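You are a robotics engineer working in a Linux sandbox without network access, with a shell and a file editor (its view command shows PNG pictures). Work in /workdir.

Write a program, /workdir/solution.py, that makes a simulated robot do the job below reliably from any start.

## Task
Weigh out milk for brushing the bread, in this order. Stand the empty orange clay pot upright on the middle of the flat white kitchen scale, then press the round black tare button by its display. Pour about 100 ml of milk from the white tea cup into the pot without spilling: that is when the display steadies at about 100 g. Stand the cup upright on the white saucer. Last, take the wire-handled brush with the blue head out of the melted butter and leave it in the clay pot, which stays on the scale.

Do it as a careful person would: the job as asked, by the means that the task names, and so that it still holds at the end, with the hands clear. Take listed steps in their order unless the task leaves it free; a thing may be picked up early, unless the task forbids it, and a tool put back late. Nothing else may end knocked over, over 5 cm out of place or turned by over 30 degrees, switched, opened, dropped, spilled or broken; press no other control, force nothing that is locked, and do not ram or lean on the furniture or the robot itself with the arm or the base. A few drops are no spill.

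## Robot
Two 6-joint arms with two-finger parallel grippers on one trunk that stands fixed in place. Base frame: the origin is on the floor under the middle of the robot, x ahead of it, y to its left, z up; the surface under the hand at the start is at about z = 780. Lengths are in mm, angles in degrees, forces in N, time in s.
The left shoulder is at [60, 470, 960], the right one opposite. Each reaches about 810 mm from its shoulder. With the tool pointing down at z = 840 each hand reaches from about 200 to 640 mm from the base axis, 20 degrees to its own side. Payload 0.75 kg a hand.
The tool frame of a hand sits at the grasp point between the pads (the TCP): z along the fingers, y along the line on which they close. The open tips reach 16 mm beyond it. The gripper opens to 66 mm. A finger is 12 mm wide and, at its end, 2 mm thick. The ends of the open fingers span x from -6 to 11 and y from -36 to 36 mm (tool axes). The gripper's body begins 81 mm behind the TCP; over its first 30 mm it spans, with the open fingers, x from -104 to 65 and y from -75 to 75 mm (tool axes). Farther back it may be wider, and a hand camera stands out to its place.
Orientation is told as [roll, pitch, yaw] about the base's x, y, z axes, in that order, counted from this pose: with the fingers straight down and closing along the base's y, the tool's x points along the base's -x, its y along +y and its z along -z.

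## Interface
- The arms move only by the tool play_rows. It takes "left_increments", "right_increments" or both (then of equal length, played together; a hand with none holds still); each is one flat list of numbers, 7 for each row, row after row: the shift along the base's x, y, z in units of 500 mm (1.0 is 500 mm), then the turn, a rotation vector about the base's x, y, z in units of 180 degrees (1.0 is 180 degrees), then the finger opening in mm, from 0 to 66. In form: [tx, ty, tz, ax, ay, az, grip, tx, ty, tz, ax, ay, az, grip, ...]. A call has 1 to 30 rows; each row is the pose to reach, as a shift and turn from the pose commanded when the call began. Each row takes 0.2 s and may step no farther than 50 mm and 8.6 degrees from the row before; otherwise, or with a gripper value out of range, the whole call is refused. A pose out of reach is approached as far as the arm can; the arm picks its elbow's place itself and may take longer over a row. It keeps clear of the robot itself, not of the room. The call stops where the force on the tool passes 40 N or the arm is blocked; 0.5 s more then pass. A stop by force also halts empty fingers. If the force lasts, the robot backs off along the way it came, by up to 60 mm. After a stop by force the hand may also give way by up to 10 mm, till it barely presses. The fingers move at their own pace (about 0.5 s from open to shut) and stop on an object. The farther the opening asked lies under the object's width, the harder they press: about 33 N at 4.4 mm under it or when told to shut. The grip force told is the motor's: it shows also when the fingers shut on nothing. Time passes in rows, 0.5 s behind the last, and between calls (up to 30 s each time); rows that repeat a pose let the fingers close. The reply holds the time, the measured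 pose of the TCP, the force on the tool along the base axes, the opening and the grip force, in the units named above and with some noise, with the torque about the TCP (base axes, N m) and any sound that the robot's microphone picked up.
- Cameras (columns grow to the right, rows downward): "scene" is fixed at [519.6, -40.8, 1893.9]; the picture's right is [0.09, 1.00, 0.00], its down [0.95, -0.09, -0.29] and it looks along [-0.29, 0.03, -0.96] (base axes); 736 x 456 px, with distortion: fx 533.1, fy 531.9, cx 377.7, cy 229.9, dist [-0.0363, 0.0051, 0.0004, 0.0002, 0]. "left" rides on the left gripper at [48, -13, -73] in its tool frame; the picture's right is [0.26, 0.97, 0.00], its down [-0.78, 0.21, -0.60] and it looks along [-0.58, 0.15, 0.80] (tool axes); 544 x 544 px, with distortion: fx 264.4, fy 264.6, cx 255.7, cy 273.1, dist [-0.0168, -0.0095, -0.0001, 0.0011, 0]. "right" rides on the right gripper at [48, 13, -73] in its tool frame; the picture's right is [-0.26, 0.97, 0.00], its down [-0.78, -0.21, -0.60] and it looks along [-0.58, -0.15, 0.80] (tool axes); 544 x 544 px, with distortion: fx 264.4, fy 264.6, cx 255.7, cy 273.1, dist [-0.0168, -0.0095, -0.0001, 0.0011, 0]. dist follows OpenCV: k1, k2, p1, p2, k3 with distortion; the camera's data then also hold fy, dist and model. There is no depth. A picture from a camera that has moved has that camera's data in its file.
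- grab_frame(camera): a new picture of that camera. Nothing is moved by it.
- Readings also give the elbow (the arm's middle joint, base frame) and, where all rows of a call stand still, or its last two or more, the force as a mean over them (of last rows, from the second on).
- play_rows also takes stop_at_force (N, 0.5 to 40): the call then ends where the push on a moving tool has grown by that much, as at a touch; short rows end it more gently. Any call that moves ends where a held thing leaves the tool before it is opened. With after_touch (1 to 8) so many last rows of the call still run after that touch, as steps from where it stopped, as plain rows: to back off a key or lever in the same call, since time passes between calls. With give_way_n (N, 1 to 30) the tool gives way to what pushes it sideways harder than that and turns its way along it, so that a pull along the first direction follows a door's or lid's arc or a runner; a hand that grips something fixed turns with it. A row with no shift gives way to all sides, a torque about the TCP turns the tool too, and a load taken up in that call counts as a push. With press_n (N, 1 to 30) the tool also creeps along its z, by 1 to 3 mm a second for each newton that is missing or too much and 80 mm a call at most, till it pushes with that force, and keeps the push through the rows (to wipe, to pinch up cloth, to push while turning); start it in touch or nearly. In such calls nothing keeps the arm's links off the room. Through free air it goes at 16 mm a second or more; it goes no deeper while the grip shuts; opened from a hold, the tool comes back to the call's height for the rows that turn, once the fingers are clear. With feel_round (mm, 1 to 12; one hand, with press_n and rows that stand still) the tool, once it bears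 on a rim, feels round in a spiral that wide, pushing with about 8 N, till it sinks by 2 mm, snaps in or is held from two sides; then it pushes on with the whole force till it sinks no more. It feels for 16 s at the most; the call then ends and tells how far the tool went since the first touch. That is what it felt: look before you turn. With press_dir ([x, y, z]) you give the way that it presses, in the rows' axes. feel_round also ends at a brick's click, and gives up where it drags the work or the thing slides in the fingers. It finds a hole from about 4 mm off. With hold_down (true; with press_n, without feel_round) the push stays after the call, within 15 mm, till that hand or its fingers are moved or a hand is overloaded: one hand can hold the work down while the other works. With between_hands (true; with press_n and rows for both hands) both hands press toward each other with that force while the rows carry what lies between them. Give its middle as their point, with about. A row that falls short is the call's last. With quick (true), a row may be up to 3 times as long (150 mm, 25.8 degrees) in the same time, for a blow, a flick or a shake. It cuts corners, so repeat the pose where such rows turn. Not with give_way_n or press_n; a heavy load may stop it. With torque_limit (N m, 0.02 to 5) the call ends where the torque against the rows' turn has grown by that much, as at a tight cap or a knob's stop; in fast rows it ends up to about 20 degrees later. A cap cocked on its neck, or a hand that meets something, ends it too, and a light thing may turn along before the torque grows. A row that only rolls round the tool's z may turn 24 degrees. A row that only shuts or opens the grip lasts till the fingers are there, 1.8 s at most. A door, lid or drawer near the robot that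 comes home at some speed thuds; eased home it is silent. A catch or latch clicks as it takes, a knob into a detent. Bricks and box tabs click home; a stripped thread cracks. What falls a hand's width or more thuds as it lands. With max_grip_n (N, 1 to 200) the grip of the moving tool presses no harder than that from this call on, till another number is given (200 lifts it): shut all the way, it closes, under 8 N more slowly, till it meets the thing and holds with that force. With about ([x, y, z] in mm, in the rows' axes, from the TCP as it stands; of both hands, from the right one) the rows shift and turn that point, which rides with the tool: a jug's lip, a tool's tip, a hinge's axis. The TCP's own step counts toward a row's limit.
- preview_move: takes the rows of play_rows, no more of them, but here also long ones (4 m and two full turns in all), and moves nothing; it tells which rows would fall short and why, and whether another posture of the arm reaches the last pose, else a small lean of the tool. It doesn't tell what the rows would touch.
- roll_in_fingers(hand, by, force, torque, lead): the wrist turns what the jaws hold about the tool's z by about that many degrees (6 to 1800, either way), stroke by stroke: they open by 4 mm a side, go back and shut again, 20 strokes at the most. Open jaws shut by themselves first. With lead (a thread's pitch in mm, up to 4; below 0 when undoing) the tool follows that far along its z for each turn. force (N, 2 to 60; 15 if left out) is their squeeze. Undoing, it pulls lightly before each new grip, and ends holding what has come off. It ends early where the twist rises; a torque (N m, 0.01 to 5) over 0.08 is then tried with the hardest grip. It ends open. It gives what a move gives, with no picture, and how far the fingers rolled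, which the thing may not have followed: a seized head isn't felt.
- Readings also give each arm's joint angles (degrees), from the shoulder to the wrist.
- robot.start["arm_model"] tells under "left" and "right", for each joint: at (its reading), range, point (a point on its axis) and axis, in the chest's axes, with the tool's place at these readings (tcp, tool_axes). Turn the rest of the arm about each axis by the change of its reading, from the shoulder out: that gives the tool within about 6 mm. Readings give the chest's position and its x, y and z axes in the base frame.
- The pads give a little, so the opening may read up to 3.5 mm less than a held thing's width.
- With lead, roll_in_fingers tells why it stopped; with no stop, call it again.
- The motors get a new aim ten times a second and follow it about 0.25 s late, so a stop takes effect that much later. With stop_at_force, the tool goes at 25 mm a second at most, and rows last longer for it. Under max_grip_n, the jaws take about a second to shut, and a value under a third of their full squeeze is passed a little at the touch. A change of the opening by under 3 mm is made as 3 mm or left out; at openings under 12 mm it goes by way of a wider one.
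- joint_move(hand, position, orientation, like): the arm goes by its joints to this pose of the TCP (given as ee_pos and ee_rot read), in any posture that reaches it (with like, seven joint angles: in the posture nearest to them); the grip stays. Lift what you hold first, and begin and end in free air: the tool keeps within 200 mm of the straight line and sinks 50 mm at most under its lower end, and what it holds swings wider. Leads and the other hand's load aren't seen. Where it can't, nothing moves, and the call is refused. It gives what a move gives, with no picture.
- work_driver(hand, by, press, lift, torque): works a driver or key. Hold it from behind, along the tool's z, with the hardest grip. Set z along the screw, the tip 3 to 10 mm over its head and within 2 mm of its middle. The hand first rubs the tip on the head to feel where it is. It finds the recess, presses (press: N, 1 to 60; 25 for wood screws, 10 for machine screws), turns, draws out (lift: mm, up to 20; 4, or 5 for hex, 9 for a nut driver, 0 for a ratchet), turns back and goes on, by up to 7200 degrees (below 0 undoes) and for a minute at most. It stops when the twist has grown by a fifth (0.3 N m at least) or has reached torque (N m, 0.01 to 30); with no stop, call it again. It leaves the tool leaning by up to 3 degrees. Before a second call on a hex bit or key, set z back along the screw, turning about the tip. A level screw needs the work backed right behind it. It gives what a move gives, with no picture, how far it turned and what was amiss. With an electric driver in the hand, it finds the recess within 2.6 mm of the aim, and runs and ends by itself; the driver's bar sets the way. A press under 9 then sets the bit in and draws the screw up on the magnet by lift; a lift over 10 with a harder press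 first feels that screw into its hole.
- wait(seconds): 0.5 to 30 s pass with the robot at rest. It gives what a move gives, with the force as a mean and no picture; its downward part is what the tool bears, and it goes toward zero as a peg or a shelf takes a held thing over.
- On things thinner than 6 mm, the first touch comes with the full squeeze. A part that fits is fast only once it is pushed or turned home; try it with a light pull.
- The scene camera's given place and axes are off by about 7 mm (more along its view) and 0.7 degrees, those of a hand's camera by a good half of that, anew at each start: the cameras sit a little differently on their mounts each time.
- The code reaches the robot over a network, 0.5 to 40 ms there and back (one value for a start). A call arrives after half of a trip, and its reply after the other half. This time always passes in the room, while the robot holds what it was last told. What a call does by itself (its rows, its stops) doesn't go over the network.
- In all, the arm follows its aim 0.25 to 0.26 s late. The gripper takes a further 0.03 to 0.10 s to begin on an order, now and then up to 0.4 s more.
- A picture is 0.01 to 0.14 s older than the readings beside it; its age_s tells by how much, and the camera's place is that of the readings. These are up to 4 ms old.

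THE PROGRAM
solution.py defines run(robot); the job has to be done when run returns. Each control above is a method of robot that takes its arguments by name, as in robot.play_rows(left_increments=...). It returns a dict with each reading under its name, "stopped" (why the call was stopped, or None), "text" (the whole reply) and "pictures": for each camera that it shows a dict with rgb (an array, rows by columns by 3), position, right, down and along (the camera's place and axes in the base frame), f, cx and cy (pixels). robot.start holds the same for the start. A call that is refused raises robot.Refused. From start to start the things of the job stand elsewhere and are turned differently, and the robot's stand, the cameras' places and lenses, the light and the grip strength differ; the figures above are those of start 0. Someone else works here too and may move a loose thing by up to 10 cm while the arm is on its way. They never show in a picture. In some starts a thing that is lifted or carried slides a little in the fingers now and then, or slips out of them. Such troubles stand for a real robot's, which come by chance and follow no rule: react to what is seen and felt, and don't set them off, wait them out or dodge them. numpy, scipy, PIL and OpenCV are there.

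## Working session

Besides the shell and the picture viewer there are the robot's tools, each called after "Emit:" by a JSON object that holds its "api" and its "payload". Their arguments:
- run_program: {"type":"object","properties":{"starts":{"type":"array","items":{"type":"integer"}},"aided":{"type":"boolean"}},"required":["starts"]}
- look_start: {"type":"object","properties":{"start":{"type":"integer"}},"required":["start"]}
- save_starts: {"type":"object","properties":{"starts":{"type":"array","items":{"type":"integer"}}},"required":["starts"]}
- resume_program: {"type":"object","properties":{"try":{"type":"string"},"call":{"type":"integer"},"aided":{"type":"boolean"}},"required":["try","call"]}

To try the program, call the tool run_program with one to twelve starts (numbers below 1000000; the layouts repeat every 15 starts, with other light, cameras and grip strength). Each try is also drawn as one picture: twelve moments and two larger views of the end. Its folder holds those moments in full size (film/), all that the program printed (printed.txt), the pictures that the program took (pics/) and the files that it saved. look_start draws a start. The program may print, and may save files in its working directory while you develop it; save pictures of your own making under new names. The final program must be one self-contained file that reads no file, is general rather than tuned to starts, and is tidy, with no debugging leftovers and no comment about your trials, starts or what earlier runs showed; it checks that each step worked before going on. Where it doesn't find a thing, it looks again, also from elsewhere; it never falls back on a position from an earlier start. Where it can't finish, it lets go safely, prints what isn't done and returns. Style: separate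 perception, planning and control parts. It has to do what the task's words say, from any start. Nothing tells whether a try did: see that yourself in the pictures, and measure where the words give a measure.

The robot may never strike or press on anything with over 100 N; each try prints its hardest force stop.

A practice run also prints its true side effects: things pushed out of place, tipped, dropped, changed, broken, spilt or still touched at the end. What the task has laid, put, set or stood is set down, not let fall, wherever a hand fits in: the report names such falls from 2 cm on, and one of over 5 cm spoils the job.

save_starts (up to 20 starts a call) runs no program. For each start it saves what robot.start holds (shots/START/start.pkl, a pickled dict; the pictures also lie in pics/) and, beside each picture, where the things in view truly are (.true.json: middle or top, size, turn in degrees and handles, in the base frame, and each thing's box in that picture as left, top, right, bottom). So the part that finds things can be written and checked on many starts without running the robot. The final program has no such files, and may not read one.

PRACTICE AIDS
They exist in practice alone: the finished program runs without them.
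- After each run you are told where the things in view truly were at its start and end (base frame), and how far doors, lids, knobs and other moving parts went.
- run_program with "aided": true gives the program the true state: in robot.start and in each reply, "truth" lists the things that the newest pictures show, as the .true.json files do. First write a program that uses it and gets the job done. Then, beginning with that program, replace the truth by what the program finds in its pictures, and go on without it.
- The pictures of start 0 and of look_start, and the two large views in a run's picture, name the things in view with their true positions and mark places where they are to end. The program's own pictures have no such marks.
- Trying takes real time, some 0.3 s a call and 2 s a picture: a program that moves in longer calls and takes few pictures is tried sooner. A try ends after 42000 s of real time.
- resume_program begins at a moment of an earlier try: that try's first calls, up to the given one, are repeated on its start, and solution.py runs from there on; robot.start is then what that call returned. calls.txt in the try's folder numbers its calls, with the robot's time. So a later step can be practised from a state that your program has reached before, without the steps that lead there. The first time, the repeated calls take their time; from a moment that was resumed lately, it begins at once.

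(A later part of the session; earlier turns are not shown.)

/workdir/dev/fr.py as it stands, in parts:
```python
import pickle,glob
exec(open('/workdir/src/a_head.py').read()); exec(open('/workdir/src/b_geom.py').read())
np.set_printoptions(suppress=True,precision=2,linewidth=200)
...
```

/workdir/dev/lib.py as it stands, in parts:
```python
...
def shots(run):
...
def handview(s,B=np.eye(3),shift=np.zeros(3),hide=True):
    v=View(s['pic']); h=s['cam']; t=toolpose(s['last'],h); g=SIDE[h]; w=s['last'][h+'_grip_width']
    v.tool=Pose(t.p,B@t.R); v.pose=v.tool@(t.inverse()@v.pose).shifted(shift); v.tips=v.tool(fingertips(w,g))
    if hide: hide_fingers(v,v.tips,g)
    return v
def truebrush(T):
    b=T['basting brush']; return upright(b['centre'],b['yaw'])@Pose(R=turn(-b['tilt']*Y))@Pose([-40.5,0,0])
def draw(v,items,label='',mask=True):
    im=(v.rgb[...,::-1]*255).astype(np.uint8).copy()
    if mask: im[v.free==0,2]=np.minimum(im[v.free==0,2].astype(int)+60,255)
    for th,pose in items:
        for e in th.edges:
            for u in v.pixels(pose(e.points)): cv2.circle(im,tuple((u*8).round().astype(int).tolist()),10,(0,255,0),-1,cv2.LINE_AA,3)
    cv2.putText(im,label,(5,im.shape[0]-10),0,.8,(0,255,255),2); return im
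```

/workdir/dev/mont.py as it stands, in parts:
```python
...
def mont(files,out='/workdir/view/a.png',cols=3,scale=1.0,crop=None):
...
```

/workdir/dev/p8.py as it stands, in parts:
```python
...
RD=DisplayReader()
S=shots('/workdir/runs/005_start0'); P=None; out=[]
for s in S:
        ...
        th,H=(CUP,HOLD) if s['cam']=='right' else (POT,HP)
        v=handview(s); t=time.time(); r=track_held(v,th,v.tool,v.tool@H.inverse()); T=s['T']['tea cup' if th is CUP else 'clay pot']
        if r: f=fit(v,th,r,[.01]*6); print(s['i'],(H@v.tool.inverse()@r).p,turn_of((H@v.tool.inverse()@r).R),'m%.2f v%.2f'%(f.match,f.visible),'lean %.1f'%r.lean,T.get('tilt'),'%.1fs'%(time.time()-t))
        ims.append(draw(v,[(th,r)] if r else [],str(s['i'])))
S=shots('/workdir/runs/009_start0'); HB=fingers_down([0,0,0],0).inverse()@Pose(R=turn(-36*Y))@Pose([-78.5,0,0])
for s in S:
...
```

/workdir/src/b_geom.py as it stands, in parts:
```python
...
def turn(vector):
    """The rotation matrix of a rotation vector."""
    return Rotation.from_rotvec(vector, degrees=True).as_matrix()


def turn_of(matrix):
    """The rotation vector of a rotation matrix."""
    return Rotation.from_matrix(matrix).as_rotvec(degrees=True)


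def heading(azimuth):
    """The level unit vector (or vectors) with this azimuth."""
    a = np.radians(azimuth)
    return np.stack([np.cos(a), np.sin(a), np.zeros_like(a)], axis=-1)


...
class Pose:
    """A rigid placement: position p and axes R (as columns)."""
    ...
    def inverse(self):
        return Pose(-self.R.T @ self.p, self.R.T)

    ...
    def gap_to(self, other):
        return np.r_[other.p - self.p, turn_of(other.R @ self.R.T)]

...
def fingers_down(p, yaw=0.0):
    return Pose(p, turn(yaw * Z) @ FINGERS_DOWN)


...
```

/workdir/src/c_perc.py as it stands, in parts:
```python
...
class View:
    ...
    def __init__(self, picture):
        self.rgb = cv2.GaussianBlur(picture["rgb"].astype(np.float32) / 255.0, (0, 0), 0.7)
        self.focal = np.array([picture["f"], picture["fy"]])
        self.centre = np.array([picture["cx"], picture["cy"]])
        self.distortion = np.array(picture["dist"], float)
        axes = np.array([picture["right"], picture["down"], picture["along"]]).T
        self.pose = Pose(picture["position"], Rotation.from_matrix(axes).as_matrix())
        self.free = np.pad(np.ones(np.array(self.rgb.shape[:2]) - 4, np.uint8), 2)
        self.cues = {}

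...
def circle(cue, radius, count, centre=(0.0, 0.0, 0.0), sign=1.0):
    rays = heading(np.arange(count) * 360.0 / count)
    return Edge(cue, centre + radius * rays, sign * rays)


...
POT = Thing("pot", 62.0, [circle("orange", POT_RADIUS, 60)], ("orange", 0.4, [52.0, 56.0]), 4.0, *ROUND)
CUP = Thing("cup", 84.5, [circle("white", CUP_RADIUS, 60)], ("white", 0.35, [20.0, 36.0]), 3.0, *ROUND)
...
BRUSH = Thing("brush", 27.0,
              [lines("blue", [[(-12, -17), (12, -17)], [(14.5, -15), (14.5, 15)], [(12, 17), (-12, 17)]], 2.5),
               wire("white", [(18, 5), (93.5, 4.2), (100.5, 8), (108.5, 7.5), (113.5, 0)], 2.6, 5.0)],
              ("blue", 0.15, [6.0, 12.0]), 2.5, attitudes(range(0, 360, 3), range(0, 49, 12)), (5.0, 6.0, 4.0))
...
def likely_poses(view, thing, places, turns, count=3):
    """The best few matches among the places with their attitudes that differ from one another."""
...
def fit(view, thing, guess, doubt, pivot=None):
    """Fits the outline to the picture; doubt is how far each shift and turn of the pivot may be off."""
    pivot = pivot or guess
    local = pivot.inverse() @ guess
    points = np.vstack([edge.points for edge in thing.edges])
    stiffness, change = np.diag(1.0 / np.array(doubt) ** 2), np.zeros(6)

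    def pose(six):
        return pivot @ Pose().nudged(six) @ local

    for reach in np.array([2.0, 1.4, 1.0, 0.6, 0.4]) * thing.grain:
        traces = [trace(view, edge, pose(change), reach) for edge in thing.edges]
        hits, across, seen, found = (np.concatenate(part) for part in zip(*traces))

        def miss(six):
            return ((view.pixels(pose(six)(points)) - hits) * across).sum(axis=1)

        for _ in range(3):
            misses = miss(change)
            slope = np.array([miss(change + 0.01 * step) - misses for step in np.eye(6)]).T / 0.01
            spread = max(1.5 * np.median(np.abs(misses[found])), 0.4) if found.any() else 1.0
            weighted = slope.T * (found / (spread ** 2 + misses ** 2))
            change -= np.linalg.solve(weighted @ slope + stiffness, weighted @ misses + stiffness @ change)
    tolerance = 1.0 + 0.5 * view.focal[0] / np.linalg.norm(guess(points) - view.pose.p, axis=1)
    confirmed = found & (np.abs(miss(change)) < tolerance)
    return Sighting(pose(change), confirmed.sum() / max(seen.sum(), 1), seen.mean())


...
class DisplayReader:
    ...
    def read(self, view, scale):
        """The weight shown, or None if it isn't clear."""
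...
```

View /workdir/view/a.png

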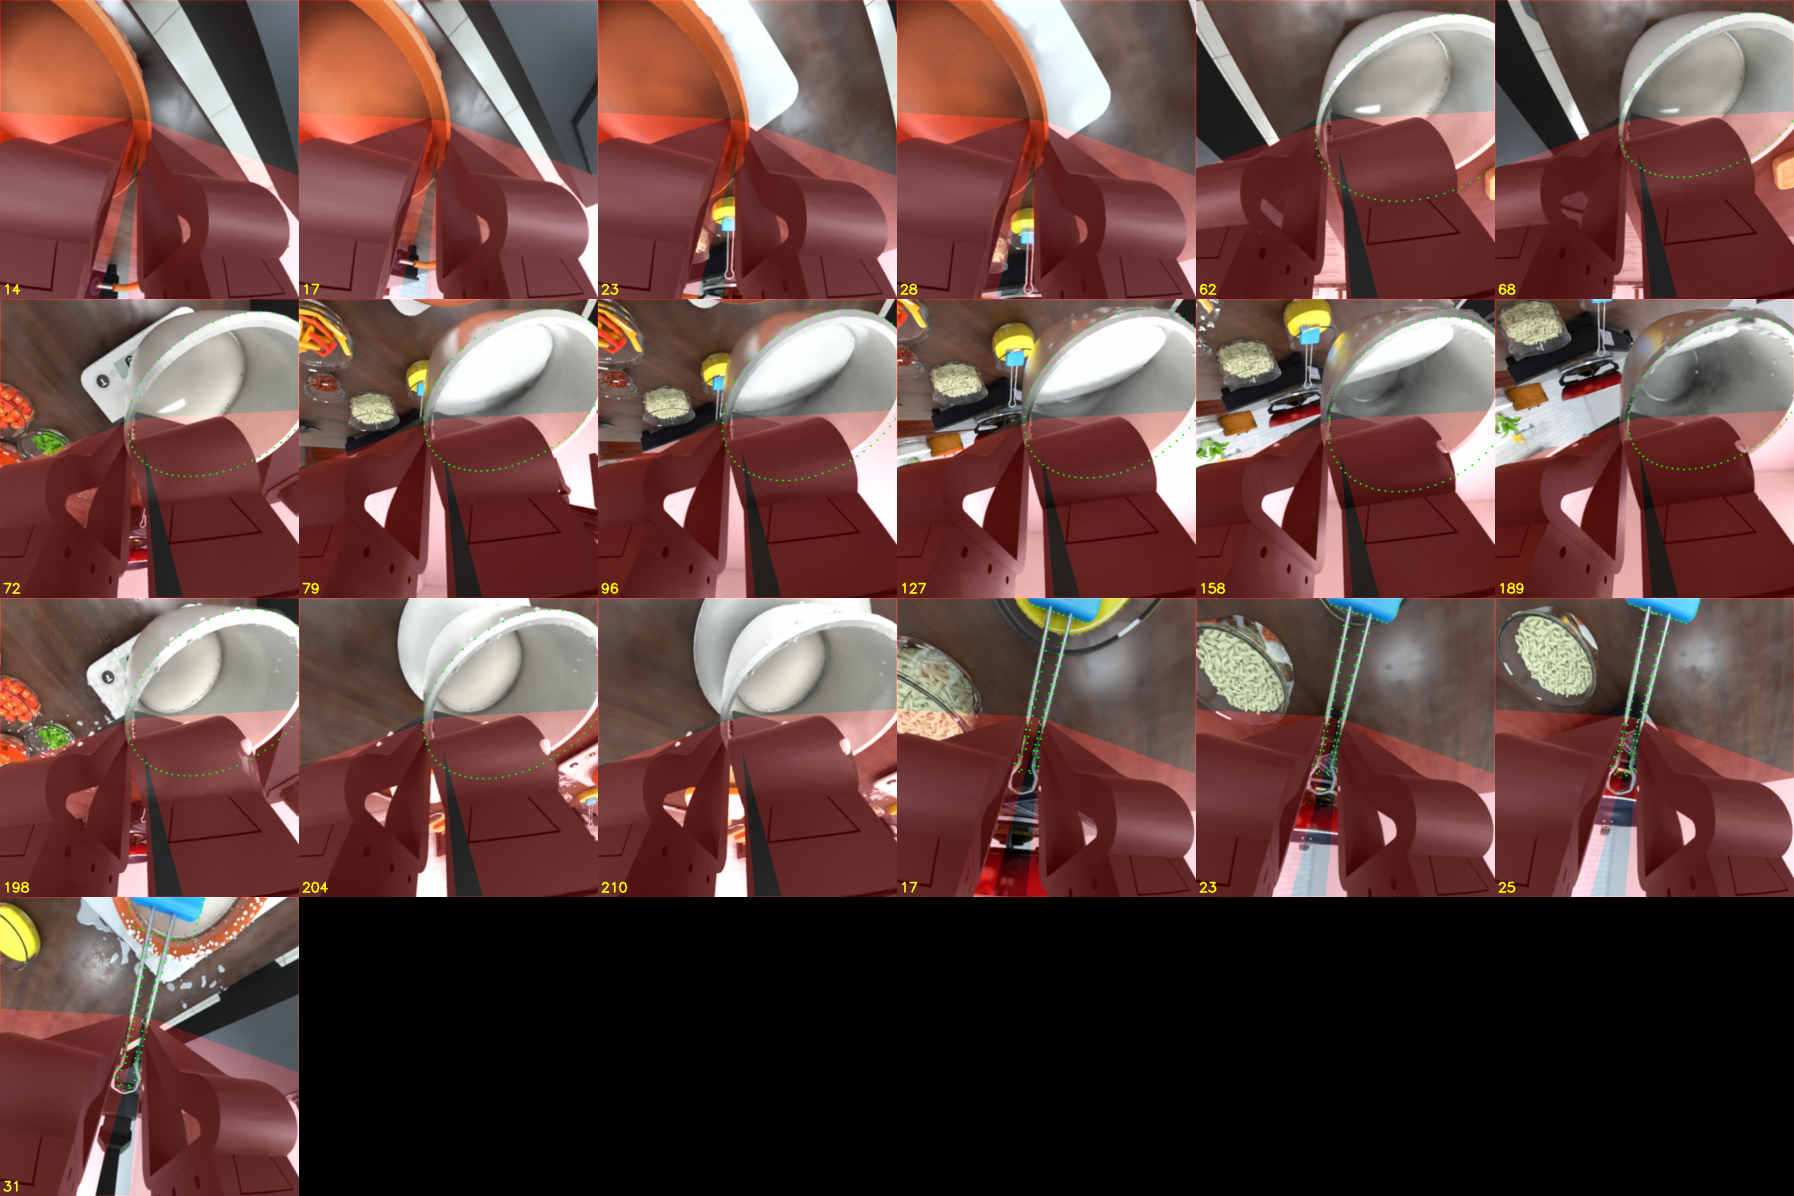

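```bash
cd /workdir; python - <<'E'
s=open('src/b_geom.py').read()
s=s.replace('''def heading(azimuth):''','''def squared_up(matrix):
    """The rotation matrix that is nearest to the given one."""
    return Rotation.from_matrix(matrix).as_matrix()


def heading(azimuth):''')
open('src/b_geom.py','w').write(s)
s=open('src/c_perc.py').read()
s=s.replace("Rotation.from_matrix(axes).as_matrix()","squared_up(axes)")
s=s.replace('''    pivot = pivot or guess
''','''    guess = Pose(guess.p, squared_up(guess.R))
    pivot = pivot or guess
''')
open('src/c_perc.py','w').write(s)
E
cd dev; cat > p9.py <<'E'
from lib import *
from dataclasses import replace
ims=[]
HOLD=Pose([0,41,-15],turn(10*Y)@np.diag([1.,-1,-1]))
HP=fingers_down([0,56,-15],0)
def held(view,thing,tool,pose):
    local = tool.inverse() @ pose
    poses = [tool @ Pose([x, 0.0, z], turn(swing * Y)) @ local for x, z, swing in product(range(-9, 10, 3), range(-6, 22, 3), range(-18, 19, 3))]
    F=[fit(view,thing,p,(4,1.5,4,3,4,3),tool) for p in likely_poses(view,thing,np.array([p.p for p in poses]), np.array([p.R for p in poses]),5)]
    return max(F,key=lambda f:f.match*f.visible)
RIM=replace(CUP,edges=[circle("white",43.4,90),circle("white",40.4,90,sign=-1)],grain=1.5)
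PR=replace(POT,edges=[circle("orange",60.3,150)],grain=2.)
BR=replace(BRUSH,grain=1.5)
S=shots('/workdir/runs/005_start0')
for s in S:
    if (s['cam']=='right' and 62<=s['i']<=210) or (s['cam']=='left' and 14<=s['i']<=28):
        th,H=(RIM,HOLD) if s['cam']=='right' else (PR,HP)
        v=handview(s,hide=False); t=time.time(); f=held(v,th,v.tool,v.tool@H.inverse()); r=f.pose; T=s['T']['tea cup' if th is RIM else 'clay pot']
        print(s['i'],(H@v.tool.inverse()@r).p,turn_of((H@v.tool.inverse()@r).R),'share %.2f'%(f.match*f.visible),'lean %.1f'%r.lean,T.get('tilt'),'%.1fs'%(time.time()-t))
        ims.append(draw(v,[(th,r)] if r else [],str(s['i'])))
S=shots('/workdir/runs/009_start0')
for s in S:
    if s['cam']=='left' and s['i'] in range(17,32):
        v=handview(s,hide=False); HB=v.tool.inverse()@truebrush(s['T']) if s['i']==17 else HB
        f=held(v,BR,v.tool,v.tool@HB); r=f.pose
        print(s['i'],truebrush(s['T']).gap_to(r),'share %.2f'%(f.match*f.visible))
        ims.append(draw(v,[(BRUSH,r)] if r else [],str(s['i'])))
mont([ims[k] for k in(0,3,4,5,7,10,13,14,15,18)],cols=4,scale=.85,crop=(0,0,544,400))
E
python p9.py; python p8.py | head -1
```

```text
14 [  0.7  -0.8  -9.1] [  1.0 -11.2  -1.0] share 0.24 lean 11.4 1 0.2s
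17 [ -3.8  -2.6  -4.6] [  0.9 -12.6  -0.6] share 0.23 lean 12.5 0 0.1s
23 [ -3.3  -2.5  -3.7] [  3.2  -5.4  -0.5] share 0.25 lean 6.3 1 0.1s
28 [ -3.1  -2.3  -4.8] [  2.7  -7.5  -0.1] share 0.24 lean 8.2 2 0.1s
62 [  6.7   2.2  -5.3] [ -4.4   5.0   0.6] share 0.27 lean 6.7 0 0.1s
68 [  6.5   1.3  -7.3] [ -1.2   2.2   0.1] share 0.33 lean 2.2 5 0.1s
72 [  6.9   2.3  -5.2] [  1.1   0.9   1.0] share 0.32 lean 1.1 2 0.2s
79 [  7.7   1.7 -11.5] [  1.1   2.5   0.8] share 0.31 lean 38.1 37 0.2s
96 [  5.7   0.2 -10.2] [  4.2  -0.1   0.1] share 0.25 lean 39.9 41 0.2s
127 [  5.5  -0.4 -12.0] [  2.2   0.7  -0.5] share 0.27 lean 50.8 52 0.2s
158 [  5.8   1.5 -10.2] [  2.6   0.0   0.5] share 0.22 lean 59.9 62 0.2s
189 [  5.6   1.6  -8.6] [  1.6   1.6   0.8] share 0.26 lean 71.8 72 0.2s
198 [  7.4   1.5 -11.1] [  2.2  -0.9   1.0] share 0.37 lean 2.3 1 0.2s
204 [  7.1   2.1 -12.1] [  0.2  -0.3   0.9] share 0.38 lean 0.3 1 0.2s
210 [  7.1   1.4 -10.8] [ -2.0   1.7   0.3] share 0.28 lean 2.6 2 0.2s
17 [  1.1   1.6 -29.0   2.9  -2.0   0.3] share 0.45
23 [ -0.8  -4.7   3.6 -12.1   9.1  -0.6] share 0.51
25 [  3.4  -3.3  10.9 -10.7   8.2   0.5] share 0.49
31 [ -6.9   6.6  -6.3  -0.7  -1.5  -3.5] share 0.53
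[0, 0, 0, 0, 0, 0, 0, 0, 0, 0, 0, 0, 0, 0, 0, 0, 0, 0, 0, 0, 6, 9, 12, 19, 19, 24, 26, 29, 33, 35, 37, 40, 43, 45, 48, 51, 53, 56, 59, 61, 64, 67, 69, 71, 73, 76, 78, 81, 80, 83, 86, 88, 89, 89] 1.0 0.9701492537313433 0.03210020065307617
```

```bash
cd /workdir/dev; python p9.py >/dev/null
```

```text
(no output)
```

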